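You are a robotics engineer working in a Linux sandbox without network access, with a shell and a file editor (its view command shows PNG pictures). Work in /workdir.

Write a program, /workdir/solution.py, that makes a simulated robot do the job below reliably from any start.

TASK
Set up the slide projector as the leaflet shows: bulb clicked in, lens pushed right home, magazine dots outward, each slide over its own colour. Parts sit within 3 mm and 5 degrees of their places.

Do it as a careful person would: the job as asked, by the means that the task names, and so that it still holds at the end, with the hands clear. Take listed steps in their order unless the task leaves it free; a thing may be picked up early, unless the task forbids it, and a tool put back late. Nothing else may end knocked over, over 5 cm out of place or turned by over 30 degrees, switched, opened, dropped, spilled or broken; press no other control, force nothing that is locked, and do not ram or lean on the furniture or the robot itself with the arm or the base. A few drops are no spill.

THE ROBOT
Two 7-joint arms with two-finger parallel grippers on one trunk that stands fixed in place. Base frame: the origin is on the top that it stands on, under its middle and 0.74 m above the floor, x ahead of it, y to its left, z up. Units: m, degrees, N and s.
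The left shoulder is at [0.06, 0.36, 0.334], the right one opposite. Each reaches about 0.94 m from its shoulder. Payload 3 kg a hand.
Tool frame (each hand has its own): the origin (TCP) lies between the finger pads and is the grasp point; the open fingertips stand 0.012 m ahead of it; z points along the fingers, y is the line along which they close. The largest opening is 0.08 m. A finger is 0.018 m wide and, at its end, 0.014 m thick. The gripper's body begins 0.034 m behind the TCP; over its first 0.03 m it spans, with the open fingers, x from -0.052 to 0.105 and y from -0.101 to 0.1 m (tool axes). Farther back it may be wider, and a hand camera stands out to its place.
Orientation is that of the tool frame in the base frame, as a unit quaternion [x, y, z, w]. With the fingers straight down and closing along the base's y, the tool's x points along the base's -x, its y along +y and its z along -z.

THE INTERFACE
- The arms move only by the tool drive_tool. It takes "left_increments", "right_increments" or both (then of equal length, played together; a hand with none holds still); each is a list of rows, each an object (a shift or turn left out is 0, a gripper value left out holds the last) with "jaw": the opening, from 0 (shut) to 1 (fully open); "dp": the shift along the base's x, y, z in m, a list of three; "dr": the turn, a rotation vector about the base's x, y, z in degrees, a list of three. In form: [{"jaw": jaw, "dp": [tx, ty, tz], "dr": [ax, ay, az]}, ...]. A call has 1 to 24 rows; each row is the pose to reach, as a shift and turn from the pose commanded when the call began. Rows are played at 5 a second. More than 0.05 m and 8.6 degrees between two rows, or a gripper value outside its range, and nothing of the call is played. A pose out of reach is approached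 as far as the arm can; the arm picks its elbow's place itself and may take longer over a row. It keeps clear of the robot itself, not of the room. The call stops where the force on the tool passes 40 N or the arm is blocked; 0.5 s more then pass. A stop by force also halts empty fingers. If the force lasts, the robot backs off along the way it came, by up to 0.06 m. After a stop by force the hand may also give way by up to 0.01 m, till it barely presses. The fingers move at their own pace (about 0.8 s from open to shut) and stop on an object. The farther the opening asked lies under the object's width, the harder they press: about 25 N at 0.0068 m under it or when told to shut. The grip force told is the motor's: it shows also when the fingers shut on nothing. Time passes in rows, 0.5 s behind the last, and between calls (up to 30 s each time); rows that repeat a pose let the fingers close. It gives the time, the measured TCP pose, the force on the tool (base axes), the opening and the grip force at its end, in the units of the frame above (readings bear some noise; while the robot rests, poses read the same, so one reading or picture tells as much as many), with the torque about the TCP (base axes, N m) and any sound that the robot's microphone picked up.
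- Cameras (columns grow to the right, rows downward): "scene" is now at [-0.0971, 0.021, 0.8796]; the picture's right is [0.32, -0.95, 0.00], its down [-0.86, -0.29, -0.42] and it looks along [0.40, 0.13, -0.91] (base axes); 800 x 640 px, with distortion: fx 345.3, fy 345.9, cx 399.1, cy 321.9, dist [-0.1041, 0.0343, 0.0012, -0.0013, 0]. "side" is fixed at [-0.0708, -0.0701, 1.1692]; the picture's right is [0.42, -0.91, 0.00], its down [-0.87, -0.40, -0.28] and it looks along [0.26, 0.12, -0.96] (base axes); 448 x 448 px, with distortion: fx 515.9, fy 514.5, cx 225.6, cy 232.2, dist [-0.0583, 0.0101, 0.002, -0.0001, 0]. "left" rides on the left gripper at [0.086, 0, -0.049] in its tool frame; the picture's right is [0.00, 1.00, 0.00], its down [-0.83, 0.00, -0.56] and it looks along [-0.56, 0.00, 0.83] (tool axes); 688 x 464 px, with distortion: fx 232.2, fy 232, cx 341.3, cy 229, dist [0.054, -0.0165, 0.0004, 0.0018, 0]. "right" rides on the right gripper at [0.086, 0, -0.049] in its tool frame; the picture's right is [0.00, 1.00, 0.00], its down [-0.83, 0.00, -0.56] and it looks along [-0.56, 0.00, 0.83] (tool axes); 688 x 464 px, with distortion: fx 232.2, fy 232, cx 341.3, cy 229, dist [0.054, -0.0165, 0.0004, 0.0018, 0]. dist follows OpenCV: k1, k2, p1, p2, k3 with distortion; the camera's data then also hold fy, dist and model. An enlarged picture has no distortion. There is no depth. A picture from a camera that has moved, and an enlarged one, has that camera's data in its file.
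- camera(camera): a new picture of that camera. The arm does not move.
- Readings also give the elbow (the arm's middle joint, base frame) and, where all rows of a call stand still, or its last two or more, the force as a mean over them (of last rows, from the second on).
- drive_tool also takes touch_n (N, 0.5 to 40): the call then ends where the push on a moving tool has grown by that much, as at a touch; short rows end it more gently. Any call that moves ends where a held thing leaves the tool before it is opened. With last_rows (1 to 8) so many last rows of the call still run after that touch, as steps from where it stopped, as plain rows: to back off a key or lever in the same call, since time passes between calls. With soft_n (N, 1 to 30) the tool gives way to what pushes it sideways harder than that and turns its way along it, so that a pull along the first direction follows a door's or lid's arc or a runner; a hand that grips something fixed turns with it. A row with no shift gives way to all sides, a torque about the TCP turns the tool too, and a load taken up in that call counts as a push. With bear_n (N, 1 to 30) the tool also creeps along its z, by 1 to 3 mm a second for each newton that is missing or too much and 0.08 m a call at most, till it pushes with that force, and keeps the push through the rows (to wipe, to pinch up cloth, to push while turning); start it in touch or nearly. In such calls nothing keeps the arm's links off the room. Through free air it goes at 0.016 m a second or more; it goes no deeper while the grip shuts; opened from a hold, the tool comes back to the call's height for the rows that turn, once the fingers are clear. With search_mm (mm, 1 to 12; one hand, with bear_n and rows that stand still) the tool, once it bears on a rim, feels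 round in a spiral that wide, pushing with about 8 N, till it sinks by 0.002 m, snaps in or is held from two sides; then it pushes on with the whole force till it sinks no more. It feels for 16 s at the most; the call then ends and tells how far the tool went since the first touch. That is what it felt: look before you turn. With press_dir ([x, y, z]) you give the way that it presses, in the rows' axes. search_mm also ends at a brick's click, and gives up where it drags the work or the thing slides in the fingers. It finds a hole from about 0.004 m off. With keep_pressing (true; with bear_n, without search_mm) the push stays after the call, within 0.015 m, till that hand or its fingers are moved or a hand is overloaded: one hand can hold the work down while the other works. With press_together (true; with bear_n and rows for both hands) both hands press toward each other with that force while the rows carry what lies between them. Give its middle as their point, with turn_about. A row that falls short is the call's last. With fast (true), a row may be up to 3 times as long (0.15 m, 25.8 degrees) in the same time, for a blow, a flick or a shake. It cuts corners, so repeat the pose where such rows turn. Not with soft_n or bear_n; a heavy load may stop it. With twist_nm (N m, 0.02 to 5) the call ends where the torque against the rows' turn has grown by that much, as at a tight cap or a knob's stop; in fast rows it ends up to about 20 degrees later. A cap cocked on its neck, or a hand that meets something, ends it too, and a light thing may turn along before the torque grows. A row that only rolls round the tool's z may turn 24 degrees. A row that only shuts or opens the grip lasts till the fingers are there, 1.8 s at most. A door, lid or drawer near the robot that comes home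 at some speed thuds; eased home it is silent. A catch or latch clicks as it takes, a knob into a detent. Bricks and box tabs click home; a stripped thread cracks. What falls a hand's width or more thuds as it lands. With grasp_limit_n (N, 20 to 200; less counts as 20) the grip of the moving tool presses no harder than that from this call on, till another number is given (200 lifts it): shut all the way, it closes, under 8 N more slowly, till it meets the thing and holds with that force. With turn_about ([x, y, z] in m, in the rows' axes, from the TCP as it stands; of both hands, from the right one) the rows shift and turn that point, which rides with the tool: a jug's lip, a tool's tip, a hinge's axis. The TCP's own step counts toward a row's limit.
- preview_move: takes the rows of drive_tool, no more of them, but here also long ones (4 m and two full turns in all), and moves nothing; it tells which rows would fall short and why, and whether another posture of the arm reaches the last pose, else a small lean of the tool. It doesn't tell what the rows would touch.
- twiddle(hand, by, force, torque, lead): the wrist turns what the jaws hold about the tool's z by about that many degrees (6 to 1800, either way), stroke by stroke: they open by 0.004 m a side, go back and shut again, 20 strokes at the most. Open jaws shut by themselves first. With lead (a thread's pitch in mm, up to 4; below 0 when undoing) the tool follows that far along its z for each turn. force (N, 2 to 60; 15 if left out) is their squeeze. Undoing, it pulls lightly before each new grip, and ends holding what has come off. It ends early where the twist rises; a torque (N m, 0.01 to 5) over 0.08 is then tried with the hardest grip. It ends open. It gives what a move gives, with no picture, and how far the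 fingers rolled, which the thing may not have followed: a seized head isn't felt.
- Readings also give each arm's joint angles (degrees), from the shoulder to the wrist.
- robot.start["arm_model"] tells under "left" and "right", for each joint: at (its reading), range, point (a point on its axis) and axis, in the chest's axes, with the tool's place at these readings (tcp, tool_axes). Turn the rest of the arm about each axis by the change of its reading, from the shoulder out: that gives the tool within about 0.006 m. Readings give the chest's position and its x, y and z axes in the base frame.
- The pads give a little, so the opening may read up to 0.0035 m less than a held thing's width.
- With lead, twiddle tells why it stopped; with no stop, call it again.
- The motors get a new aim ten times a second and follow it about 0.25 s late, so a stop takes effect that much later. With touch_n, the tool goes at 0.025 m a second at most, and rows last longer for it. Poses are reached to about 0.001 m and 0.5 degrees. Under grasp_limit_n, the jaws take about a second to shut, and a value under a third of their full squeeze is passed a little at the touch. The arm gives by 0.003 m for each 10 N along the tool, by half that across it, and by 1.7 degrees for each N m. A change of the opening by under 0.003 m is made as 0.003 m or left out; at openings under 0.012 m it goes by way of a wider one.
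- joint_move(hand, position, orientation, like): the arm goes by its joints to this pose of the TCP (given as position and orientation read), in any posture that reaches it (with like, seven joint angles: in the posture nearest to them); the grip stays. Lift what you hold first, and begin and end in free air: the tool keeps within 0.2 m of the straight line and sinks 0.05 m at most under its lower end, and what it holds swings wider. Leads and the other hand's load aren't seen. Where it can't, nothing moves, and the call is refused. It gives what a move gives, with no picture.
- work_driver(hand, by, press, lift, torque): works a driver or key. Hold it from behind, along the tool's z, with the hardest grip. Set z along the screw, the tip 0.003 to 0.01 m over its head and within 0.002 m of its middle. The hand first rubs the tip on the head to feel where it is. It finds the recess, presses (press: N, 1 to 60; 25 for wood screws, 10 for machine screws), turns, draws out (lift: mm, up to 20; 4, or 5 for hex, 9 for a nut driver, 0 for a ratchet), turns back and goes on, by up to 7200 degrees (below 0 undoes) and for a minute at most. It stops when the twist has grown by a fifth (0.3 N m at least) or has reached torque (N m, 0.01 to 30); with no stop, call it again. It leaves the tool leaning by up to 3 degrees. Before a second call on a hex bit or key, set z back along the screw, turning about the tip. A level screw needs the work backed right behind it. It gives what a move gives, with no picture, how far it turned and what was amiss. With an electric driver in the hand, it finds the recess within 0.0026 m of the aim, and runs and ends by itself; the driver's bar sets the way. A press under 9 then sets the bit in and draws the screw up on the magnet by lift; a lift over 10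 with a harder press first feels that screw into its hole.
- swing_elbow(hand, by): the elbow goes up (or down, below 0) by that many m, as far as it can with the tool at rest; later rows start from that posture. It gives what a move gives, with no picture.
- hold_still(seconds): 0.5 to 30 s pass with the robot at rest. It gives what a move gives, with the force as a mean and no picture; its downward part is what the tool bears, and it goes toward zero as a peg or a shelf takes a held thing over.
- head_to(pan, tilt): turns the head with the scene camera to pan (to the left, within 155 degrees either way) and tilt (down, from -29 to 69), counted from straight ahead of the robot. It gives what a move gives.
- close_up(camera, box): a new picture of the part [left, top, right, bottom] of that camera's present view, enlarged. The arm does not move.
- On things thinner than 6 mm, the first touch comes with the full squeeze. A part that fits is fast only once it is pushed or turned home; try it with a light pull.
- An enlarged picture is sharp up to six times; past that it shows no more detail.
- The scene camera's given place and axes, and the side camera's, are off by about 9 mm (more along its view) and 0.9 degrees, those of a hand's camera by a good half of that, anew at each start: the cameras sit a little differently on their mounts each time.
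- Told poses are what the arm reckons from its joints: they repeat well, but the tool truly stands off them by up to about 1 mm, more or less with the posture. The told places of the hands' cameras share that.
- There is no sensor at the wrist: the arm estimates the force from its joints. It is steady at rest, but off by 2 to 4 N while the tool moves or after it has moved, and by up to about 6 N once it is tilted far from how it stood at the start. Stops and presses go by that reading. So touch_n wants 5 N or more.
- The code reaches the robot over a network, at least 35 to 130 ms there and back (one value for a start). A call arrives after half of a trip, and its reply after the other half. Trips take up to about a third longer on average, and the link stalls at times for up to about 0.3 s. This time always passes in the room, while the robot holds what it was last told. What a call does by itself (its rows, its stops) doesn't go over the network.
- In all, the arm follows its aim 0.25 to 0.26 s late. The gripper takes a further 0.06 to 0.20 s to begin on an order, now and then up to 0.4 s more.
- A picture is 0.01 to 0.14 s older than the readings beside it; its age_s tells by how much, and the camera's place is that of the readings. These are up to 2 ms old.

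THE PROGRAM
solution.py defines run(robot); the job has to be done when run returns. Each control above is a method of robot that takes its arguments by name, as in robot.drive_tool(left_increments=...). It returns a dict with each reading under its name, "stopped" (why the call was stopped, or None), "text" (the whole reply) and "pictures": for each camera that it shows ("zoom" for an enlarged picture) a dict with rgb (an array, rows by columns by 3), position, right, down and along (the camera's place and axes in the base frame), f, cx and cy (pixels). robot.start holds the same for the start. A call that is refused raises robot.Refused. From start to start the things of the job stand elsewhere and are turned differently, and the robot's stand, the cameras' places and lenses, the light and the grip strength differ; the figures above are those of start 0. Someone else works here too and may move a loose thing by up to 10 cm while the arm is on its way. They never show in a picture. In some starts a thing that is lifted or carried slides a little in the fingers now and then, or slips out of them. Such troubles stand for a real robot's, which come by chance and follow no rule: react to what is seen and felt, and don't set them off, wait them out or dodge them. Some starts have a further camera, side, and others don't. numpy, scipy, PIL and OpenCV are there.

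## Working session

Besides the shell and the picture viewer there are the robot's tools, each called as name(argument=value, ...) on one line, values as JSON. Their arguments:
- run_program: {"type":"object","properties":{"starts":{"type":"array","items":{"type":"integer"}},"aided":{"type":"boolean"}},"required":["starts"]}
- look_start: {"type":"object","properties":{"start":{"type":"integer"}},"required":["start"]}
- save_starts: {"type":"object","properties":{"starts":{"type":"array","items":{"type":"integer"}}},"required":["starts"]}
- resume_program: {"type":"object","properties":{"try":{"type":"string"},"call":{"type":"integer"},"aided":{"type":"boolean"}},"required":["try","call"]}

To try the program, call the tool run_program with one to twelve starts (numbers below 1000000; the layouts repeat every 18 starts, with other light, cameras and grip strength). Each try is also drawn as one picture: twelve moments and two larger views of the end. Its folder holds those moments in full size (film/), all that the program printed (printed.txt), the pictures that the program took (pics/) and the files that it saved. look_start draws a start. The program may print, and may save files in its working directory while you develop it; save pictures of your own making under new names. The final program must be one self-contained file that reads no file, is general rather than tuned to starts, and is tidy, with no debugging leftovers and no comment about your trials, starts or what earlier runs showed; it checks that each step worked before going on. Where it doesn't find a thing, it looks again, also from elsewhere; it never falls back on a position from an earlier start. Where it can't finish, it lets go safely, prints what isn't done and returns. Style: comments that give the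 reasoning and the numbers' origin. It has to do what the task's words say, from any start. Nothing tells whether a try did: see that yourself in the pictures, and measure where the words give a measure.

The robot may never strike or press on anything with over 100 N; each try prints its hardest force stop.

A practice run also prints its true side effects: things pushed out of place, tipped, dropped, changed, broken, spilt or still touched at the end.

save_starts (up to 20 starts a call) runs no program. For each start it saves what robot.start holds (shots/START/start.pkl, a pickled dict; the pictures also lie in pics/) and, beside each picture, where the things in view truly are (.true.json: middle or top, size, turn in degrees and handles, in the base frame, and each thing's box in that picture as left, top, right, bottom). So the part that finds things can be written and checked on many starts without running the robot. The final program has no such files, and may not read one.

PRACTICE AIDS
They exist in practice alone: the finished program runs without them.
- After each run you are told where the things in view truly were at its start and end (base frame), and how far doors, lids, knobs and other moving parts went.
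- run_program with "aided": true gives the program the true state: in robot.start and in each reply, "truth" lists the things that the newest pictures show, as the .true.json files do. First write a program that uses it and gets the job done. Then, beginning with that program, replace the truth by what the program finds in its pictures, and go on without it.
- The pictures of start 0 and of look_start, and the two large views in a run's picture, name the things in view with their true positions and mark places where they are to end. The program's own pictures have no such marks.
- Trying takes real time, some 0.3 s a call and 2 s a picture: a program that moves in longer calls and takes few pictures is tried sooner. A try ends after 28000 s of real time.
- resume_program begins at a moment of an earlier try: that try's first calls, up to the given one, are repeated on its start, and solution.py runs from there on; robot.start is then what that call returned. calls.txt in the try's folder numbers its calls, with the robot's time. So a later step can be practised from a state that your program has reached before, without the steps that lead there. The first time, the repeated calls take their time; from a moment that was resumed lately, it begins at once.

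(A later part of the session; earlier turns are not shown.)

```bash
cd /workdir && cat src/plan.py
```

```text
# ---------------------------------------------------------------- choosing hands, grips and postures
Visit = namedtuple("Visit", "cost poses angles choice")  # the tool's way, the posture to begin in, what was chosen
NOWHERE = Visit(np.inf, None, None, None)
PARK = np.array([20, -35, -62, 135, -25, 65, -40.0])  # out to the side, where the arm hides little of the table
HOVER = 0.075  # from this far back, the hand's camera has a part in the middle of its picture
CLEAR = 0.05  # from this far back, the open fingers are clear of what they held
# For a change of grip: from hand to hand, by way of the table, and the same for a plate, which then lies flat.
HANDOVER_COST, RELAY_COST, FLAT_COST = 6.0, 11.0, 45.0


def sampled(poses, step=0.012):
    return [poses[0]] + [between(a, b, s) for a, b in zip(poses, poses[1:])
                         for s in np.linspace(0, 1, int(apart(a, b)[0] / step) + 2)[1:]]


def and_off(poses):
    """A way to where the hand lets go, with the room that it then needs to draw back."""
    return [*poses, poses[-1] @ shift(z=-CLEAR), poses[-1]]


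class Planner:
    """Knows where the things are, and finds ways for the hands among them."""

    def __init__(self, rig):
        self.rig = rig
        self.kit, self.steps = make_kit()
        self.walls = room_boxes((0, -0.6), (0.645, 0.6))  # about a small table, until the true one has been seen
        self.unseen = []  # boxes that stand for things not yet found
        self.racks = {}  # for each slide or glass, the stretch of rack that it was found in
        self.bare = np.zeros((0, 2))  # points of the table with nothing near them
        self.failures = []  # (hand, tool pose) where something didn't work
        self.snags = []  # tool poses on the way to which a finger met something

    def frame(self, part):
        if part.holder is None:
            return SAME
        return self.rig.tool(part.holder) if part.holder in OTHER else self.where(part.holder)

    def where(self, part):
        return self.frame(part) @ part.T

    def note(self, part, T, holder):
        """The part is now at T, with this holder."""
        part.holder = holder
        part.T = squared(inv(self.frame(part)) @ T)
        # The pads keep a plate, and the axis of a round part that is held across, in the plane midway between them.
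        if part.edge_on():
            tilt = np.cross(part.T[:3, 0], Y) * np.sign(part.T[1, 0])
        elif holder in OTHER and len(part.rolls) > 1 and abs(part.T[1, 2]) < 0.5:
            tilt = np.cross(Y, part.T[:3, 2]) * part.T[1, 2]
        else:
            return
        part.T = pose(part.T[:3, 3] * [1, 0, 1], Rotation.from_rotvec(tilt).as_matrix() @ part.T[:3, :3])

    def known(self):
        """The things whose place is known."""
        def located(part):
            return part.T is not None and (not isinstance(part.holder, Part) or located(part.holder))
        return [part for part in self.kit.values() if located(part)]

    def load(self, hand):
        return [part for part in self.steps if part.holder == hand]

    def hull(self, hand):
        """The hand's boxes with those of its load."""
        return hand_boxes(self.rig.width(hand)) + [b for part in self.load(hand) for b in placed(part.T, part.boxes)]

    def boxes(self, without=()):
        standing = [part for part in self.known() if part.holder not in OTHER and part not in without]
        return (self.walls + self.unseen + list(self.racks.values())
                + [b for part in standing for b in placed(self.where(part), part.boxes)])

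    def space(self, hand, without=(), other_angles=PARK):
        return Space(hand, self.boxes(without), other_angles, self.hull(OTHER[hand]))

    def best_visit(self, space, ways, hull, limit=np.inf):
        """The cheapest of these ways (cost, tool poses, choice) that the hand has room for."""
        if not ways:
            return NOWHERE
        clear = []
        gaps = space.tool_gaps(np.array([poses[-1] for _, poses, _ in ways]), hull)
        for (cost, poses, choice), gap, low in zip(ways, gaps[:2].min(0), gaps[2]):
            if gap > 0.001 and low > 0.0005 and cost < limit:
                gap = space.tool_gaps(np.array(sampled(poses)), hull)[:2].min()
                for hand, T in self.failures:
                    distance, angle = apart(T, poses[-1])
                    cost += 4 * (hand == space.hand and distance < 0.015) * max(1 - angle / 40, 0)
                clear.append((cost + narrowness(gap, 0.001, 0.012), poses, choice))
        cost, index, angles = space.best_posture([way[:2] for way in clear], hull, self.rig.angles(space.hand), limit)
        return NOWHERE if index is None else Visit(cost, clear[index][1], angles, clear[index][2])

    def pick_visit(self, space, part, T, grip, limit=np.inf):
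        """How a hand takes the part if it lies at T; the choice is (the tool in the part's frame, the opening)."""
        def snags(tool):
            return sum(apart(tool, snag)[0] < 0.012 and abs(tool[:3, 1] @ snag[:3, 1]) > 0.9 for snag in self.snags)

        tools = [T @ roll @ grip.T for roll in part.rolls if (T @ roll @ grip.T)[2, 2] < -0.3]
        best = NOWHERE
        # Where a finger has met something, a narrow opening may still get by.
        for play, cost, dread in ((0.016, 0.0, 12), (0.007, 1.5, 5)):
            opening = min(grip.width + play, 0.08)
            ways = [(dread * snags(tool), [tool @ shift(z=-HOVER), tool], inv(T) @ tool) for tool in tools]
            visit = self.best_visit(space, ways, hand_boxes(opening), min(limit, best.cost) - cost)
            if visit.poses:
                best = visit._replace(cost=visit.cost + cost, choice=(visit.choice, opening))
        return best

    def entry_poses(self, part, landing, held):
        """The tool's way into the seat, for a part held at this pose."""
        last = part.seat @ landing @ inv(held)
        return [self.where(part.home) @ mm(*offset) @ last for offset in [*part.entry, O]]

    def seat_visit(self, hand, part, held, width, limit=np.inf):
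        """How this hand puts the part in; the choice is the landing."""
        ways = []
        for cost, landing in part.landings:
            poses = self.entry_poses(part, landing, held)
            # A camera that ends up lower than the seat can't look into it.
            below = (self.where(part.home) @ part.seat)[2, 3] > apply(poses[-1], HAND_EYE)[2]
            ways.append((cost + 2.5 * below, and_off(poses), landing))
        return self.best_visit(self.space(hand, [part]), ways, hand_boxes(width + part.play), limit)

    @staticmethod
    def second_grips(part, held, width, grip):
        """Where a second hand has room for this grip beside the first: (cost, the tool in the part's frame)."""
        tools = np.array([held @ roll @ grip.T for roll in part.rolls])
        tools = tools[tools[:, 2, 2] < 0.45]  # the wrists need room too, so the hands come from well apart
        if not len(tools):
            return []
        boxes, halves = stacked(hand_boxes(min(grip.width + 0.012, 0.08)))
        first = stacked(hand_boxes(width + 0.008))
        gaps = np.min([box_gap(tools[:, None] @ shift(z=-back) @ boxes, halves, *first) for back in (0, 0.02, 0.05)], 0)
        return [(narrowness(gap, 0.003, 0.012) + 2 * max(T[2, 2], 0), inv(held) @ T) for gap, T in zip(gaps, tools) if gap > 0.003]

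    def onward(self, hand, part, grip, changes, known, limit=np.inf):
        """What it costs to get the part from this grip into its seat, with so many changes of grip at most."""
        key = hand, id(grip)
        if key not in known:
            known[key] = self.seat_visit(hand, part, inv(grip.T), grip.width).cost if part.seats_with(grip) else np.inf
        best = known[key]
        if changes and part.rests_with(grip):
            return min(best, RELAY_COST)
        for second in part.grips if changes else ():
            cost = HANDOVER_COST + second.cost
            if cost < min(best, limit):
                if (id(grip), id(second)) not in known:
                    room = self.second_grips(part, inv(grip.T), grip.width, second)
                    known[id(grip), id(second)] = min([c for c, _ in room], default=np.inf)
                cost += known[id(grip), id(second)]
            if cost < min(best, limit):
                best = min(best, cost + self.onward(OTHER[hand], part, second, changes - 1, known, min(best, limit) - cost))
        return best

    def odd_grips(self, space, part):
        """Spare grips on a round part, moved at random to where there is more room.

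        They may be askew by 10 degrees, since the closing fingers turn the part straight.
        """
        T, found = self.where(part), []
        for grip in part.spare if len(part.rolls) > 1 else ():
            hull = hand_boxes(min(grip.width + 0.007, 0.08))
            holds = np.array([roll @ grip.T for roll in part.rolls])
            gaps = space.tool_gaps(T @ holds, hull).min(0)
            for hold in holds[np.argsort(-gaps)[:2]] if gaps.max() > -0.008 else ():
                errors = CHANCE.uniform(-1, 1, (60, 6)) * [0.002, 0, 0.002, *np.radians([6, 6, 10])]
                tries = hold @ np.array([twist(error) for error in errors])
                gaps = space.tool_gaps(T @ tries, hull).min(0)
                found.append((gaps.max(), Grip(tries[np.argmax(gaps)], grip.width, grip.cost + 1)))
        return [grip for gap, grip in sorted(found, key=lambda entry: -entry[0])[:24] if gap > 0.001]

    def plan_pick(self, part, without=(), aside=False):
        """The cheapest way to take a part, to put it in or just aside: (cost, hand, grip, visit)."""
        best, known, picks = (np.inf, None, None, None), {}, {}
        spaces = {hand: self.space(hand, [part, *without]) for hand in OTHER}
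        for changes, some in [*itertools.product(range(4), (part.grips, part.spare)), (1, None)]:
            if some is None:
                some = self.odd_grips(spaces["left"], part) if best[0] > RELAY_COST + 7 else []
            for grip, hand in itertools.product(sorted(some, key=lambda grip: grip.cost), OTHER):
                # No seat costs less than one, and that much is always to come.
                rest = 1 + changes * HANDOVER_COST if not part.rests_with(grip) else (
                    RELAY_COST if changes else 1 if some is part.grips else np.inf)
                least = grip.cost + (0 if aside else rest)
                if least + 0.5 >= best[0]:
                    continue
                room = best[0] - least
                if (hand, id(grip)) not in picks:
                    picks[hand, id(grip)] = self.pick_visit(spaces[hand], part, self.where(part), grip, room)
                visit = picks[hand, id(grip)]
                cost = grip.cost + visit.cost
                if visit.cost < room:
                    cost += 0 if aside else min(self.onward(hand, part, grip, changes, known, best[0] - cost), FLAT_COST)
                    if cost < best[0]:
                        best = (cost, hand, grip, visit)
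        return best

    @staticmethod
    def restings(part):
        """How a held part may be put down, best first: with the hand above it and clear of the table, and not tilted."""
        def option(stance, same, tilt):
            tool = stance @ same @ inv(part.T) @ turn("y", tilt)
            tool = shift(z=-corners(placed(tool @ part.T @ inv(same), part.boxes))[:, 2].min()) @ tool
            low = corners(placed(tool, hand_boxes(part.grip.width))).min(0)[2]
            cost = tool[2, 2] + 3 * (tool[2, 2] > -0.3) + 10 * (low < 0.001) + abs(tilt) / 10 + (stance is not part.stances[0]) / 2
            return cost, tool @ part.T

        options = [min((option(stance, same, tilt) for same in (*part.rolls, *part.alike)), key=lambda option: option[0])
                   for stance in part.stances for tilt in (0, 15, -15, 30, -30, 50, -50)]
        return [T for _, T in sorted(options, key=lambda option: option[0])]

    def plan_rest(self, part):
        """Where the hand puts its load down so that it can be taken anew; the choice is the part's pose there."""
        hand, restings = part.holder, self.restings(part)
        takers = sorted(((grip.cost + self.seat_visit(taker, part, inv(grip.T), grip.width).cost, taker, grip)
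                         for taker in OTHER for grip in part.grips), key=lambda entry: entry[0])
        spaces = {taker: self.space(taker, [part]) for taker in OTHER}
        best, count = NOWHERE, 0
        boxes, halves = stacked(part.boxes)
        for tried, place in enumerate(CHANCE.permutation(self.bare)[:400]):
            if tried % 60 == 59 and not count:
                restings.pop(0)
            T = shift(*place) @ turn("z", CHANCE.uniform(0, 360)) @ restings[0]
            if box_gap((T @ boxes)[None], halves, *spaces[hand].room)[0] < 0.04:
                continue
            tool = T @ inv(part.T)
            visit = self.best_visit(spaces[hand], [(0.0, and_off([shift(z=0.06) @ tool, tool]), T)],
                                    hand_boxes(min(part.grip.width + 0.01, 0.08)), min(best.cost, 8))
            if visit.poses:
                rest, count = 30, count + 1  # any place is better than none
                for cost, taker, grip in takers:
                    limit = min(rest, best.cost - visit.cost) - cost
                    rest = min(rest, cost + self.pick_visit(spaces[taker], part, T, grip, limit).cost) if limit > 0.5 else rest
                best = min(best, visit._replace(cost=visit.cost + rest), key=lambda visit: visit.cost)
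                if best.cost < takers[0][0] + 2 + count / 5:
                    break
        return best

    def plan_handover(self, part):
        """Where the two hands meet: (cost, the taker's grip, the giver's visit, the taker's visit)."""
        giver, taker = part.holder, OTHER[part.holder]
        options, known = [], {}
        for changes in range(3):
            for grip in part.grips if not options else ():
                room = self.second_grips(part, part.T, part.grip.width, grip)
                rest = grip.cost + self.onward(taker, part, grip, changes, known) if room else np.inf
                options += [(cost + rest, grip, T) for cost, T in room if rest < np.inf]
        best = (np.inf, None, None, None)
        for cost, grip, T in sorted(options, key=lambda option: option[0])[:30]:
            if cost + 3 > best[0]:
                break
            # The hands come from their own sides, and mostly from above, to a place in front of the robot.
            second = part.T @ T
            across = unit(Z - second[:3, 2])
            ahead = unit(np.cross(across, Z + second[:3, 2] + 0.01 * X))
            meeting = inv(pose(part.T[:3, 3], np.column_stack([ahead, across, np.cross(ahead, across)])))
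            ways = []
            for place, heading, pitch in itertools.product(((0.33, 0, 0.24), (0.4, 0, 0.33)), (0, 35, -35), (20, -15, -50)):
                tool = pose(place) @ turn("z", heading) @ turn("y", pitch) @ turn("x" if giver == "left" else "y", 180) @ meeting
                ways.append((strain(postures(taker, tool @ second, 10)).min(initial=np.inf), and_off([tool]), None))
            give = self.best_visit(self.space(giver), ways, self.hull(giver), best[0] - cost)
            if give.poses:
                tool, opening = give.poses[0] @ second, min(grip.width + 0.012, 0.08)
                take = self.best_visit(self.space(taker, (), give.angles), [(0.0, [tool @ shift(z=-HOVER), tool], (T, opening))],
                                       hand_boxes(opening))
                if cost + give.cost + take.cost / 2 < best[0]:
                    best = (cost + give.cost + take.cost / 2, grip, give, take)
        return best
```

```bash
cd /workdir && cat src/scout.py
```

```text
# ---------------------------------------------------------------- getting about, and keeping track of the things
Sighting = namedtuple("Sighting", "T found share")  # a fitted pose, the share of its edges found, the share in view
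CELL = 0.02
GRID = np.stack(np.meshgrid(np.arange(-0.1, 0.9, CELL), np.arange(-0.8, 0.81, CELL), 0.0, indexing="ij"), -1)[:, :, 0]
SIDES = np.array([Z] + [apply(turn("z", heading) @ turn("y", tilt), Z) for tilt in (25, 45, 62) for heading in range(0, 360, 36)])
COLUMNS = [part for foot in FOOT.values() for part in placed(pose(foot), [box(-60, 60, -60, 60, 0, 400)])]
# How far off a pose found by colours may be, and how far to seek edges: big things are placed less well by
# them, the lens may lie on its cradle or half off it, and what has fallen may lean on anything.
ROUGH = {"leaflet": ([0.015, 0.015, 0.001, 0.1, 0.1, 3], 0.03), "projector": ([0.006, 0.006, 0.001, 0.2, 0.2, 3], 0.014),
         "lens": ([0.006, 0.006, 0.004, 5, 5, 6], 0.01), "level": ([0.004, 0.004, 0.001, 0.5, 0.5, 6], 0.006),
         "fallen": ([0.005, 0.005, 0.01, 10, 10, 8], 0.01)}
DECKS = (0.05, 0.078, 0.128)  # what falls on the projector may land on its base, the magazine or the cover


def moved_solids(T, solids):
    return [np.column_stack([n, planes[:, 3] - n @ T[:3, 3]]) for planes in solids for n in [planes[:, :3] @ T[:3, :3].T]]


def facing(shot, T):
    """From -1 to 1, how squarely a picture shows the front of a plate at T."""
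    return unit(shot.eye - T[:3, 3]) @ T[:3, 0]


def shows(part, sighting, rough=False):
    """Whether a fit is a true one. Chance does more with few edges; far off, fewer of the true ones are found."""
    least = max(part.least - 0.1, 0.33) if rough else part.least
    return sighting.share > 0.15 and sighting.found > least + 0.15 * (1 - sighting.share)


class Scout(Planner):
    def __init__(self, rig):
        super().__init__(rig)
        self.area = self.table = None  # two corners of the table, and which points of the grid lie on it
        self.doubt = np.ones(GRID.shape[:2])  # how likely each point is to hide something
        self.misses = 0  # the looks in a row that were in vain

    def travel(self, hand, goal):
        rig = self.rig
        way = self.space(hand, (), rig.angles(OTHER[hand])).route(rig.angles(hand), goal, self.hull(hand))
        if way is None:
            raise Setback(f"the {hand} arm finds no way")
        for corner in way:
            rig.swing(hand, corner)

    def park(self, hand):
        if np.abs(self.rig.angles(hand) - PARK).max() > 15:
            self.travel(hand, PARK)

    def park_both(self):
        """One arm may have to make way for the other."""
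        try:
            self.park("left")
        except Setback:
            self.park("right")
            self.park("left")
        self.park("right")

    def visit(self, hand, visit, opening=None):
        """Go to where a visit begins. It counts as a failure until it has been seen through."""
        rig = self.rig
        self.failures.append((hand, visit.poses[-1]))
        if opening and opening < rig.width(hand):
            rig.jaws(hand, opening)
        self.travel(hand, visit.angles)
        if opening and opening > rig.width(hand) + 0.002:
            rig.jaws(hand, opening)
        if len(visit.poses) > 1 and not rig.can_reach(hand, visit.poses[1:]):
            raise Hitch(f"the {hand} arm would come too near the robot")

    def screens(self, here, part=None, within=0.3):
        """The solids of the other things about this point, which may hide a part there."""
        solids = [solid for other in self.known() if other is not part for T in [self.where(other)]
                  if np.linalg.norm(T[:3, 3] - here) < within for solid in moved_solids(T, other.shape.solids)]
        return solids + box_solids([self.racks[part]] if part in self.racks and part.level and part.holder is None else [])

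    def measure(self, shot, part, spread, reach, axes=None, blur=0.00025, seeds=range(6)):
        """Fit a part to a picture. The search goes by chance and may end on the wrong edges, so the best try counts."""
        T = part.levelled(part.T) if part.level and part.holder is None else self.where(part)
        screens = self.screens(T[:3, 3], part)
        return max((Sighting(*fit(part.shape, T, [shot], spread, reach, screens, axes, blur, seed)) for seed in seeds),
                   key=lambda sighting: sighting.found)

    def climb(self, shot, part, starts, spread, reach, blur, worth, rounds, axes=None):
        """The fit of most worth from several starts; the better ones are tried again and again from near by."""
        rng, before = np.random.default_rng(0), part.T

        def fitted(T):
            self.note(part, T, part.holder)
            sighting = self.measure(shot, part, spread, reach, axes, blur, rng.integers(1000, size=1))
            return worth(sighting), sighting

        def jolted(T):
            about = pose(T[:3, 3]) if axes is None else axes
            return about @ twist(rng.normal(size=6) * np.append(spread[:3], np.radians(spread[3:]))) @ inv(about) @ T

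        chains = [fitted(T) for T in starts]
        for _ in range(rounds):
            chains.sort(key=lambda chain: -chain[0])
            chains = [max(chain, fitted(jolted(chain[1].T)), key=lambda chain: chain[0])
                      for chain in chains[:len(chains) // 2 + 2] if chain[0] >= 0.25 * chains[0][0]]
        part.T = before
        return max(chains, key=lambda chain: chain[0], default=(0.0, Sighting(None, 0.0, 0.0)))

    def picture(self, camera, part, margin=0.0):
        self.rig.rest()
        return self.rig.shot(camera, corners([(T, half + margin) for T, half in placed(self.where(part), part.boxes)]))

    def view(self, points, normal, distance, part=None):
        """Bring an empty hand to where its camera has a free view of these points, which face along the normal.

        The other arm makes way, unless it holds the part that is looked at.
        """
        target = points.mean(0)
        holder = part.holder if part and part.holder in OTHER else None
        screens = self.screens(target, part, 0.5) + box_solids(COLUMNS + (placed(self.rig.tool(holder), HAND_BOXES) if holder else []))
        slant = np.abs(SIDES @ self.where(part)[:3, 0]) if isinstance(part, Plate) else 1  # edge-on, a plate shows too little
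        cameras = []
        for side in SIDES[(SIDES @ normal > 0.25) & (slant > 0.35)]:
            eye, right = target + distance * side, unit(np.cross(side, [0.01, 1, 0]))
            # After looks that were in vain, other sides get their chance.
            cost = 15 * hidden(points, eye, screens).mean() + 3 * (1 - side @ normal) + CHANCE.uniform(0, min(self.misses / 2, 2))
            camera = pose(eye, np.column_stack([right, np.cross(right, side), -side]))
            cameras += [(cost, camera @ turn("z", roll)) for roll in range(0, 360, 45)]
        cameras = sorted(cameras, key=lambda entry: entry[0])[:140]
        hull = [(T, half + 0.015) for T, half in hand_boxes(0.08)]
        best = NOWHERE
        for hand in OTHER:
            if not self.load(hand):
                ways = [(cost, [camera @ inv(self.rig.mount[hand])], hand) for cost, camera in cameras]
                space = self.space(hand, (), self.rig.angles(holder) if holder else PARK)
                best = min(best, self.best_visit(space, ways, hull, best.cost), key=lambda visit: visit.cost)
        if best.poses is None:
            raise Setback("no hand gets a view")
        if not holder:
            self.park(OTHER[best.choice])
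        self.visit(best.choice, best, 0.08)
        self.failures.pop()
        return best.choice

    def refine(self, hand, part):
        """Measure a thing with this hand's camera. Gives whether it is about where it was thought to be."""
        spread = ([0.001, 0.001, 0.001, 1.5, 1.5, 1.5] if part.holder and part.fast else
                  [0.006, 0.006, 0.0007, 0.3, 0.3, 4] if part.level else
                  [0.002, 0.002, 0.002, 2, 2, 2] if part.sure else [0.005, 0.005, 0.006, 5, 5, 5])
        shot = self.picture(hand, part, 0.012)
        sighting = self.measure(shot, part, spread, 0.012)
        if sighting.share and sighting.found < part.least + 0.15:
            # So wide a search may end on the wrong one of two edges that lie close together.
            closer = self.climb(shot, part, [sighting.T] * 4, np.divide(spread, 3), 0.004, 0.00025, lambda sighting: sighting.found, 4)[1]
            sighting = closer if closer.found > sighting.found + 0.1 else sighting
        good = shows(part, sighting) and not (isinstance(part, Plate) and self.mistaken(shot, part, sighting.T))
        if good:
            self.note(part, sighting.T, part.holder)
            part.sure = True
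        self.misses = 0 if good else self.misses + 1
        return good

    def mistaken(self, shot, plate, T):
        """Whether the plate that shows at T is clearly another one; their edges are alike."""
        colours = Colours(shot)
        match = {other: colours.match(other.shape, T[None])[0] for other in self.steps
                 if isinstance(other, Plate) and other.home is plate.home}
        return max(match.values()) > max(2 * match[plate], 0.2)

    def find(self, hand, part):
        """Measure a thing that this hand looks at. If it isn't there, look round: it may have been moved."""
        # A fallen plate may be turned any way, which its colours tell better than its edges.
        fallen = isinstance(part, Plate) and part.holder is None and not (part.level or part.sure)
        if not fallen and self.refine(hand, part):
            return
        before = self.where(part)
        place = before[:3, 3]
        for reach in (0.035, 0.13) if fallen else (0.13,):
            part.last, part.holder, part.T, part.sure = before, None, None, False
            colours = Colours(self.rig.shot(hand, place + SIGNS * [reach + 0.02, reach + 0.02, 0.03]))
            if self.recognise(part, colours, (place[:2] - reach, place[:2] + reach)):
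                if part.name.endswith("slide") and not part.level:
                    self.find_top(colours.shot, part)
                if self.refine(hand, part):
                    return
        part.decoys.append(place)
        raise Setback(f"the {part.name} isn't where it was")

    def inspect(self, part):
        """Measure a thing with a hand that is free: from above, and a plate toward its face."""
        T = self.where(part)
        points = corners(placed(T, part.boxes))
        face = T[:3, 0] * (1 if T[2, 0] > 0 else -1) * isinstance(part, Plate)
        hand = self.view(points[points[:, 2] >= np.median(points[:, 2])] + 0.002 * Z, unit(Z + face),
                         0.17 + np.ptp(points, axis=0).max() / 2, part)
        self.find(hand, part)

    def find_top(self, shot, slide):
        """A slide's picture is wider than high, with a sun in its upper half. A fallen slide is to stand like the others."""
        y, z = np.meshgrid(*[np.arange(-21.75, 22, 0.5)] * 2)
        T = self.where(slide)
        points = apply(T, np.dstack([np.full_like(y, 1.5 * np.sign(facing(shot, T))), y, z]) / 1000)
        if abs(facing(shot, T)) < 0.2 or shot.sees(points.reshape(-1, 3), self.screens(T[:3, 3], slide)).mean() < 0.85:
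            return
        face = shot.sample(shot.channels, shot.project(points))
        unlike = np.linalg.norm(face - np.median(face[np.maximum(abs(y), abs(z)) > 19], 0), axis=-1)
        # Of the four strips at this distance from the middle, those above and below the picture show the mount's colour.
        strips = [unlike[(abs(way * a - np.mean(WINDOW)) < 1.5) & (abs(b) < 9)].mean() for a, b in ((y, z), (z, y)) for way in (1, -1)]
        if np.argmin(strips) < 2:
            slide.T, y, z = slide.T @ turn("x", 90), z, -y
        window = (abs(y) < WINDOW[0] - 1) & (abs(z) < WINDOW[1] - 1)
        # The sun, 4 mm across, is the one spot that is brighter and warmer than all that lies round it.
        light = ndimage.gaussian_filter(face @ [1, 0.5, 0], 1)
        ring = abs(np.hypot(*np.mgrid[-7:8, -7:8]) - 6.5) < 0.5
        spot = light - ndimage.maximum_filter(np.where(window, light, light.min()), footprint=ring)
        if z[window][np.argmax(spot[window])] < 0:
            slide.T = slide.T @ turn("x", 180)

    def guesses(self, part, colours, area, fallen):
        """Poses to begin fitting from: where the colours suit, and for a plate the slots beside its mates."""
        places = [(stance, area) for stance in (part.stances + part.leans if fallen else part.stances[:1])]
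        projector = self.kit["projector"]
        if fallen and projector.T is not None:
            deck = corners(placed(projector.T, projector.boxes))[:, :2]
            places += [(shift(z=level) @ stance, (np.maximum(deck.min(0), area[0]), np.minimum(deck.max(0), area[1])))
                       for stance, _ in places for level in DECKS]
        found = [guess for stance, within in places for guess in colours.candidates(part.shape, stance, within)]
        for mate in self.mates(part) if not fallen else ():
            beside = np.array([mate @ mm(k * part.pitch) for k in (-1, 1)])
            found += zip(colours.match(part.shape, beside), beside)
        found = [T for match, T in sorted(found, key=lambda guess: -guess[0]) if match > 0.2
                 and sum(np.linalg.norm(T[:3, 3] - place) < 0.015 for place in part.decoys) < 2][:16 if fallen else 6]
        if fallen and isinstance(part, Plate):
            found += [part.last @ turn("x", swing) for swing in (0, 20, -20, 45)]
        if fallen and part.name.endswith("slide"):
            found += [T @ turn("x", 90) for T in found]  # the colours don't tell which way its window lies
        if fallen and part.home in self.known():
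            found += [self.where(part.home) @ part.seat @ jam for jam in part.jams]
        return found

    def mates(self, part):
        """Slides, and glasses, stand face to face in their racks: the poses of those that share this one's rack."""
        return [other.T for other in self.known() if isinstance(part, Plate) and isinstance(other, Plate)
                and other.holder is None and other.level and other.home is part.home]

    def recognise(self, part, colours, area):
        """Whether a missing thing shows in a picture; it gets the pose in which it shows best."""
        mates, (boxes, halves) = self.mates(part), stacked(part.boxes)
        plates = [other for other in self.known() if isinstance(other, Plate)]
        table = [box(-1000, 1000, -1000, 1000, -100, 0)]
        ground, thin = stacked(table + self.boxes()), stacked(table + [placed(self.where(other), other.boxes)[0] for other in plates])

        def worth(sighting):
            match = colours.match(part.shape, sighting.T[None])[0]
            return (match > 0.2) * (match * sighting.found) ** 2 * min(sighting.share, 0.75)

        def in_row(sighting):
            return any((np.abs(apply(inv(T), sighting.T[:3, 3])) < [0.16, 0.012, 0.01]).all() for T in mates)

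        def worth_standing(sighting):
            return worth(sighting) * (3 if in_row(sighting) else 1)

        def worth_whole(sighting):
            """A plate also has to account for all of its colour thereabouts."""
            outline = corners(placed(sighting.T, part.boxes))
            return worth(sighting) * (colours.explained(part.shape.key[0], outline) ** 2 if isinstance(part, Plate) else 1)

        def worth_fallen(sighting):
            """It has to rest on something, and can't lie in the table or right through a plate."""
            there = (sighting.T @ boxes)[None]
            if isinstance(part, Plate) and abs(facing(colours.shot, sighting.T)) < 0.15:
                return 0.0  # any two lines would pass for a plate that is seen edge-on
            return worth_whole(sighting) * (box_gap(there, halves, *ground)[0] < 0.008 and box_gap(there, halves, *thin)[0] > -0.005)

        self.blot_out(colours, self.known())
        part.level = part.name != "lens"
        value, best = self.climb(colours.shot, part, self.guesses(part, colours, area, False),
                                 *ROUGH.get(part.name, ROUGH["level"]), 0.0006, worth_standing, 5)
        # Standing in line with its mates makes up for faint edges, such as those of the condenser, which mirrors the wood.
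        level, good = part.level, value > 0 and best.share > (0.6 if part.home else 0.15) and shows(
            part, best._replace(found=best.found + 0.06 * in_row(best)), rough=True)
        if part.home and part.last is not None:
            # It may have fallen, and then on top of another thing too. So many poses need a closer fit.
            self.blot_out(colours, plates + [other for other in self.known() if other.name == "leaflet"])
            part.level = False
            more, other = self.climb(colours.shot, part, self.guesses(part, colours, area, True), *ROUGH["fallen"], 0.0005, worth_fallen, 12)
            if more > (1.3 * worth_whole(best) if good else 0) and shows(part, other) and other.share > 0.4:
                level, good, best = False, True, other
        if good:
            self.settle(part, best.T, level)
        return good

    def blot_out(self, colours, parts):
        colours.uncover()
        for part in parts:
            colours.cover(placed(self.where(part), part.boxes), 0.008 if part.name == "leaflet" else 0.002)

    def search(self, shot):
        """Look in a picture for the things that are missing."""
        colours = Colours(shot)
        if self.table is None:
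            self.area = colours.table()
            self.table = ((GRID[..., :2] > self.area[0]) & (GRID[..., :2] < self.area[1])).all(-1)
            self.walls = room_boxes(*self.area)
        for part in self.kit.values():
            if part.T is None:
                self.recognise(part, colours, self.area)
        # Where bare wood shows from near enough, nothing is likely to lie.
        self.blot_out(colours, self.known())
        points = GRID.reshape(-1, 3)
        clear = shot.sees(points) & (np.linalg.norm(points - shot.eye, axis=1) < shot.f / 600)
        plain = shot.sample(cv2.blur(np.float32(colours.plain()), (21, 21)), shot.project(GRID)) * clear.reshape(self.table.shape)
        self.doubt *= np.where(plain > 0.7, 0.1, 1)
        return plain > 0.99

    def settle(self, part, T, level):
        """Note where a thing was found. Of the poses that look alike, keep that nearest to how it stood before."""
        part.level = level and part.grip is None  # what has been dropped may only seem to stand as usual
        if isinstance(part, Plate) and part.level:
            self.racks[part] = placed(shift(z=-T[2, 3]) @ T, [box(-23, 23, -30, 30, 0, 20)])[0]
        before = turn("z", -90) if part.last is None else part.last
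        part.T = min((T @ same for same in part.alike), key=lambda T: apart(T, before)[1])

    def lose(self, part):
        part.last, part.holder, part.T, part.sure = self.where(part), None, None, False

    def confirm(self, shot, part):
        """See from the head whether a thing is still there. What a hand has measured is truer, so that is kept."""
        spread, reach = ROUGH["leaflet" if part.name == "leaflet" else "level"]
        sighting = self.measure(shot, part, spread, reach, blur=0.0006, seeds=range(3))
        distance, angle = apart(sighting.T, self.where(part))
        if sighting.share < (0.15 if part.name == "projector" else 0.55) or (
                shows(part, sighting, rough=True) and distance < reach + 0.002 and angle < 8):
            return
        if part.holder is None:
            self.lose(part)
        else:
            part.sure = False

    def survey(self):
        """See where all the things are: from the head, and then with the hands where it can't see."""
        self.park_both()
        shot = self.rig.overview()
        for part in self.kit.values():
            if part in self.known() and part.holder not in OTHER:
                self.confirm(shot, part)
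        self.doubt[:] = 1
        self.unseen = []
        plain = self.search(shot)
        roomy = ndimage.distance_transform_edt(plain & self.table) * CELL >= 0.06
        self.bare = GRID[roomy & ndimage.binary_erosion(self.table, iterations=5)][:, :2]
        for count in range(12):
            # The lamp block is only in the way, and may stay unfound.
            missing = [part for part in self.kit.values() if part.T is None and (count < 2 or part.name != "lamp block")]
            if not missing:
                return
            self.look_out(missing[0])
        for part in missing:
            part.decoys = []
        if any(part.T is None for part in missing):
            raise Setback(f"the {missing[0].name} isn't to be seen")

    def look_out(self, part):
        """Take a hand's camera to where this thing most likely is.

        That is where no bare wood was seen, and near where it was, near its mates, or else near the projector.
        """
        def near(T, width):
            return np.exp(-(np.linalg.norm(GRID[..., :2] - T[:2, 3], axis=-1) / width) ** 2)

        frames, halves = stacked(self.boxes() + FRAME_BOXES + COLUMNS)
        taken = ball_box_gap((GRID + [0, 0, 0.014]).reshape(-1, 1, 3), np.zeros(1), frames[None], halves) < 0.005
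        projector = self.kit["projector"].T
        likely = 0.02 * near(shift(0.25) if projector is None else projector, 0.4) + sum(near(T, 0.06) for T in self.mates(part))
        if part.last is not None:
            likely = likely / 3 + near(part.last, 0.13)
        weight = self.doubt * self.table * likely * np.where(taken.reshape(likely.shape), 0.3 * (part.last is not None), 1)
        centre = GRID[np.unravel_index(np.argmax(ndimage.gaussian_filter(weight, 2.5)), weight.shape)]
        about = np.linalg.norm(GRID - centre, axis=-1) < 0.11
        points = GRID[about & (weight >= 0.3 * weight[about].max())] + [0, 0, 0.03]
        self.doubt[about] *= 0.3
        # Keep above whatever hasn't been found.
        tallest = max(corners(other.boxes)[:, 2].max() + 0.03 for other in self.kit.values() if other.T is None)
        self.unseen = [box(0, 900, -800, 800, 0, tallest * 1000)]
        try:
            hand = self.view(points, Z, 0.2 + tallest)
            shot = self.rig.shot(hand, points.mean(0) + SIGNS * [0.13, 0.13, 0])
        except Setback:
            return
        finally:
            self.unseen = []
        self.search(shot)
        self.misses = self.misses + 1 if part.T is None else 0
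```

```bash
cd /workdir && sed -n 1,240p src/job.py
```

```text
# ---------------------------------------------------------------- doing the job
TOUCH = 8  # N; twice the error of the force reading, and half of what shoves the projector along the table
CLICK = (22, 32)  # N; the bulb's socket takes it at some 15, and no push fit needs over 30
DOTS = np.array([[PITCH * (k - 2), -29.3, 17.5] for k in range(5)]) / 1000  # their middles, in the magazine's frame


class Job(Scout):
    allotted = False  # whether the dots of the magazine in its tray have been read

    def move(self, hand, poses, step=0.02, **options):
        trouble = self.rig.glide(hand, poses, step, **options)
        if trouble:
            raise Setback(f"the {hand} hand didn't get there: {trouble}")

    def withdraw(self, hand):
        """Draw the open fingers straight back, slowly at first; where the arm can't follow that, lift them off."""
        rig, tool = self.rig, self.rig.tool(hand)
        rig.glide(hand, [tool @ shift(z=-back) for back in (0.003, 0.008, 0.015, 0.025, HOVER)])
        if apart(rig.tool(hand), tool)[0] < CLEAR - 0.01:
            rig.glide(hand, [shift(z=up) @ rig.tool(hand) for up in (0.005, 0.015, CLEAR)], 0.01, touch_n=TOUCH)

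    def grasp(self, hand, part, T, grip, visit):
        """From the visit's first pose, close the fingers on the part, which was seen at T."""
        rig = self.rig
        hold, opening = visit.choice
        tool = T @ hold
        try:
            self.move(hand, [tool @ shift(z=-0.06)])
            if isinstance(part, Plate) and abs(hold[0, 2]) > 0.9:
                # Beside a plate that lies flat, the fingertips feel for the ground and stay just clear of it.
                self.move(hand, [tool @ shift(z=-0.004)], 0.005, touch_n=TOUCH)
                if rig.glide(hand, [tool @ shift(z=0.008)], 0.0007, touch_n=TOUCH):
                    hold = hold @ shift(z=(inv(tool) @ rig.tool(hand))[2, 3] - 0.0005)
            if rig.glide(hand, [T @ hold], 0.005, touch_n=TOUCH):
                self.snags.append(T @ hold)
                raise Setback(f"something is in the way of the fingers at the {part.name}")
            rig.jaws(hand, 0)
            if not self.fills(hand, grip):
                rig.jaws(hand, opening)
                raise Setback(f"the fingers missed the {part.name}")
        except Setback:
            rig.glide(hand, [tool @ shift(z=-HOVER)], 0.01)
            part.sure = False
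            raise
        self.failures.pop()
        part.holder, part.T, part.grip, part.fast, part.alarms = hand, inv(hold), grip, False, 0

    def fills(self, hand, grip):
        """Whether the opening fits this grip. The pads give by up to 3.5 mm (on a slide, by one); a long part may lie askew."""
        return max(grip.width - 0.004, 0.001) < self.rig.width(hand) < 1.04 * grip.width + 0.002

    def pick(self, part, aside=False):
        rig = self.rig
        self.empty_hands()
        for _ in range(6):
            _, hand, grip, visit = self.plan_pick(part, aside=aside)
            if hand is None:
                self.clear_way(part)
                continue
            self.park(OTHER[hand])
            self.visit(hand, visit, visit.choice[1])
            before = self.where(part)
            self.find(hand, part)
            distance, angle = apart(before, self.where(part))
            if distance < 0.006 and angle < 5 and self.has_room(hand, part, *visit.choice):
                break
            self.failures.pop()
        else:
            raise Setback(f"no hand gets at the {part.name}")
        # A part that is in its seat, or on the way in, comes out the way it went in.
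        home, mouth = self.where(part.home), np.array(part.entry[-1]) / 1000
        offset = (inv(home) @ self.where(part) - part.seat)[:3, 3]
        inside = np.linalg.norm(np.cross(offset, unit(mouth))) < 0.008 and 0 < (mouth - offset) @ unit(mouth) < 0.08
        out = home[:3, :3] @ unit(mouth) * ((mouth - offset) @ unit(mouth)) if inside else 0.006 * Z
        self.grasp(hand, part, self.where(part), grip, visit)
        part.sure = part.level or not isinstance(part, Plate)  # an edge-on look tells enough only of a plate that stood level
        self.move(hand, [shift(*way) @ rig.tool(hand) for way in (0.002 * unit(out), out, out + 0.054 * Z)], 0.01)

    def empty_hands(self):
        for hand in OTHER:
            for part in self.load(hand):
                self.set_down(part)

    def has_room(self, hand, part, hold, opening):
        """Whether the way to this hold is still free, once the things close to it have been measured too."""
        tool = self.where(part) @ hold
        boxes, halves = stacked(hand_boxes(opening))
        boxes = np.array(sampled([tool @ shift(z=-HOVER), tool]))[:, None] @ boxes

        def gap(other):
            return box_gap(boxes, halves, *stacked(placed(self.where(other), other.boxes))).min()

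        others = [other for other in self.known() if other is not part and other.holder not in OTHER]
        for other in others:
            if other.holder is None and not other.sure and gap(other) < 0.012:
                self.refine(hand, other)
        return all(gap(other) > 0 for other in others)

    def clear_way(self, part):
        """Where a neighbour leaves no room to take a part, set that neighbour aside; its turn comes later anyway."""
        others = [other for other in self.steps if other is not part and other.holder is None and not isinstance(other, Plate)]
        for other in sorted(others, key=lambda other: apart(other.T, self.where(part))[0])[:2]:
            if self.plan_pick(part, [other])[1] and self.plan_pick(other, aside=True)[1]:
                self.pick(other, aside=True)
                self.check_hold(other)
                return self.set_down(other)
        raise Setback(f"no hand has room to take the {part.name}")

    def check_hold(self, part):
        """See how the part lies in the fingers. It can slide between the pads, and swing about their line."""
        hand = part.holder
        self.rig.rest()
        if self.rig.width(hand) < 0.001:
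            self.lose(part)
            raise Setback(f"the {part.name} has slipped out")
        if part.edge_on():
            return
        tool, T = self.rig.tool(hand), self.where(part)
        sighting = self.measure(self.picture(hand, part, 0.008), part, [0.002, 0.0003, 0.002, 1, 3, 1], 0.005, tool)
        if part.blindness(inv(part.T)):
            aside = np.cross(sighting.T[:3, 3] - T[:3, 3], unit(T[:3, 3] - apply(tool, HAND_EYE)))
            part.sure &= shows(part, sighting) and np.linalg.norm(aside) < 0.0015
            return
        if sighting.found < part.least + 0.12:
            pads = tool @ shift(z=PAD)
            swings = [pads @ turn("y", angle) @ inv(pads) @ T for angle in (0, 12, -12, 25, -25, 40, -40, 55, -55, 75, -75)]
            wider = self.climb(self.picture(hand, part, 0.025), part, swings, [0.005, 0.0005, 0.005, 2, 8, 2], 0.01, 0.00025,
                               lambda sighting: sighting.found * min(sighting.share, 0.6), 15, pads)[1]
            sighting = wider if wider.found > 1.5 * sighting.found else sighting  # among so many poses, chance does more
        if not shows(part, sighting):
            part.grip = part.grip._replace(cost=np.inf)
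            raise Hitch(f"the {part.name} has slipped")
        distance, angle = apart(sighting.T, T)
        if distance > 0.0012 or angle > 1.7:  # less than that is the fit's own scatter
            self.note(part, sighting.T, hand)
        part.sure = not part.blindness(inv(part.T))

    def end_shows(self, plate):
        """Whether a plate that stands edge-on to the hand's camera ends where it should."""
        shot, T = self.picture(plate.holder, plate, 0.008), self.where(plate)
        tips = apply(T, SIGNS * plate.boxes[0][1] * [0, 1, 1])
        tip = tips[np.argmin(shot.project(tips)[:, 1])]
        beyond = unit(np.cross(shot.pose[:3, 0], tip - shot.eye))
        along = np.arange(-0.005, 0.004, 0.0002)
        shown = shot.sample(shot.channels, shot.project(tip + along[:, None] * beyond))
        # The end is the first sharp step in colour. It measures 0.2 at least, and the edge of a shadow under 0.1.
        steps = np.linalg.norm((shown[4:] - shown[:-4]) * [0.4, 1, 1], axis=1)
        ended = steps > np.clip(0.55 * steps.max(), 0.1, 0.2)
        if not shot.sees(tip[None], self.screens(tip, plate))[0] or not (ended.any() or plate.level):
            return True
        end = along[2 + np.argmax(ended) + np.argmax(steps[np.argmax(ended):][:5])]
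        # Its corner is rounded by 0.2 mm; what the other hand has measured may be off by a further millimetre.
        return abs(end + 0.0002) < (0.0013 if plate.level else 0.0021)

    def show_side(self, part):
        """Where a part stands edge-on or end-on to its holder's camera, only the other one sees how it lies."""
        hand, side = part.holder, np.sign(FOOT[part.holder][1])
        # The fingers point toward the other arm or ahead, one above the other.
        ways = [(dip / 25, [shift(x, side * 0.05, 0.22) @ turn("z", -side * heading) @ turn("y", 90 + dip) @ turn("z", roll)], None)
                for x in (0.32, 0.42) for heading in (0, 45, 90) for dip in (10, 25, 40) for roll in (90, -90)]
        visit = self.best_visit(self.space(hand), ways, self.hull(hand))
        if visit.poses is None:
            raise Setback(f"the {part.name} can't be held up")
        self.park(OTHER[hand])
        self.visit(hand, visit)
        T, pads = self.where(part), self.rig.tool(hand) @ shift(z=PAD)
        viewer = self.view(corners(placed(T, part.boxes)), np.sign(pads[2, 1]) * pads[:3, 1], 0.18, part)
        swings = [pads @ turn("y", angle) @ inv(pads) @ T for angle in (0, 15, -15, 30, -30)]
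        sighting = self.climb(self.picture(viewer, part, 0.02), part, swings, [0.005, 0.001, 0.005, 1, 8, 1], 0.012, 0.00025,
                              lambda sighting: sighting.found * min(sighting.share, 0.8), 10, pads)[1]
        if sighting.share < 0.5 or not shows(part, sighting):
            raise Hitch(f"the {viewer} hand doesn't see the {part.name}")
        self.failures.pop()
        self.note(part, sighting.T, hand)
        part.sure = True

    def set_down(self, part):
        rig, hand = self.rig, part.holder
        visit = self.plan_rest(part)
        if visit.poses is None:
            raise Setback(f"there is no room to set the {part.name} down")
        self.park(OTHER[hand])
        self.visit(hand, visit)
        low = visit.poses[-1]
        if not rig.glide(hand, [shift(z=0.008) @ low], 0.004, touch_n=TOUCH):
            rig.glide(hand, [shift(z=-0.026) @ low], 0.0015, touch_n=TOUCH)
        self.failures.pop()
        rig.jaws(hand, rig.width(hand) + 0.012)
        self.note(part, visit.choice, None)
        part.level = part.sure = False
        self.withdraw(hand)
        self.find(hand, part)

    def hand_over(self, part, grip, give, take):
        rig, giver, taker = self.rig, part.holder, OTHER[part.holder]
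        self.park(taker)
        self.visit(giver, give)
        self.check_hold(part)
        self.visit(taker, take, take.choice[1])
        sighting = self.measure(self.picture(taker, part, 0.005), part, [0.0015] * 3 + [1.5] * 3, 0.005)
        if not shows(part, sighting) or sighting.found < part.least + 0.12:  # so close and in free air, a true fit is a good one
            raise Hitch(f"the {taker} hand doesn't see the {part.name}")
        width = part.grip.width
        self.grasp(taker, part, sighting.T, grip, take)
        self.failures.pop()
        rig.jaws(giver, width + 0.008)
        self.withdraw(giver)

    def check_home(self, hand, part, near):
        """Measure the part's home anew, as a whole or near the seat, which is what the hand has to hit."""
        home = part.home
        around = placed(pose(part.seat[:3, 3]), [box(-70, 70, -70, 70, -35, 10)]) if near else home.boxes
        shot = self.rig.shot(hand, corners(placed(self.where(home), around)))
        spread, reach = ([0.001, 0.001, 0.0005, 0.1, 0.1, 0.2], 0.003) if near else ([0.003, 0.003, 0.0007, 0.1, 0.1, 1], 0.007)
        sighting = self.measure(shot, home, spread, reach, seeds=range(3))
        if sighting.share > 0.1 and sighting.found > home.least:
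            self.note(home, sighting.T, home.holder)
        elif sighting.share > 0.1 and not near:
            home.sure = False
            raise Setback(f"the {home.name} isn't where it was")

    def push_home(self, hand, part, landing, feel):
        """From the mouth of its seat, ease the part in until it touches. Gives whether that was at the end."""
        rig = self.rig
        *_, near, seated = self.entry_poses(part, landing, part.T)
        way, depth = unit(seated[:3, 3] - near[:3, 3]), apart(seated, near)[0]

        def short():
            return (seated[:3, 3] - rig.tool(hand)[:3, 3]) @ way

        def astray():
            return np.linalg.norm(np.cross(seated[:3, 3] - rig.tool(hand)[:3, 3], way))

        def push(distance, step, force):
            return rig.glide(hand, [shift(*way * distance) @ rig.tool(hand)], step, touch_n=force)

        rig.sounds.clear()
        if not rig.glide(hand, [near, near, shift(*way * -0.004) @ seated], 0.003, touch_n=TOUCH):
```

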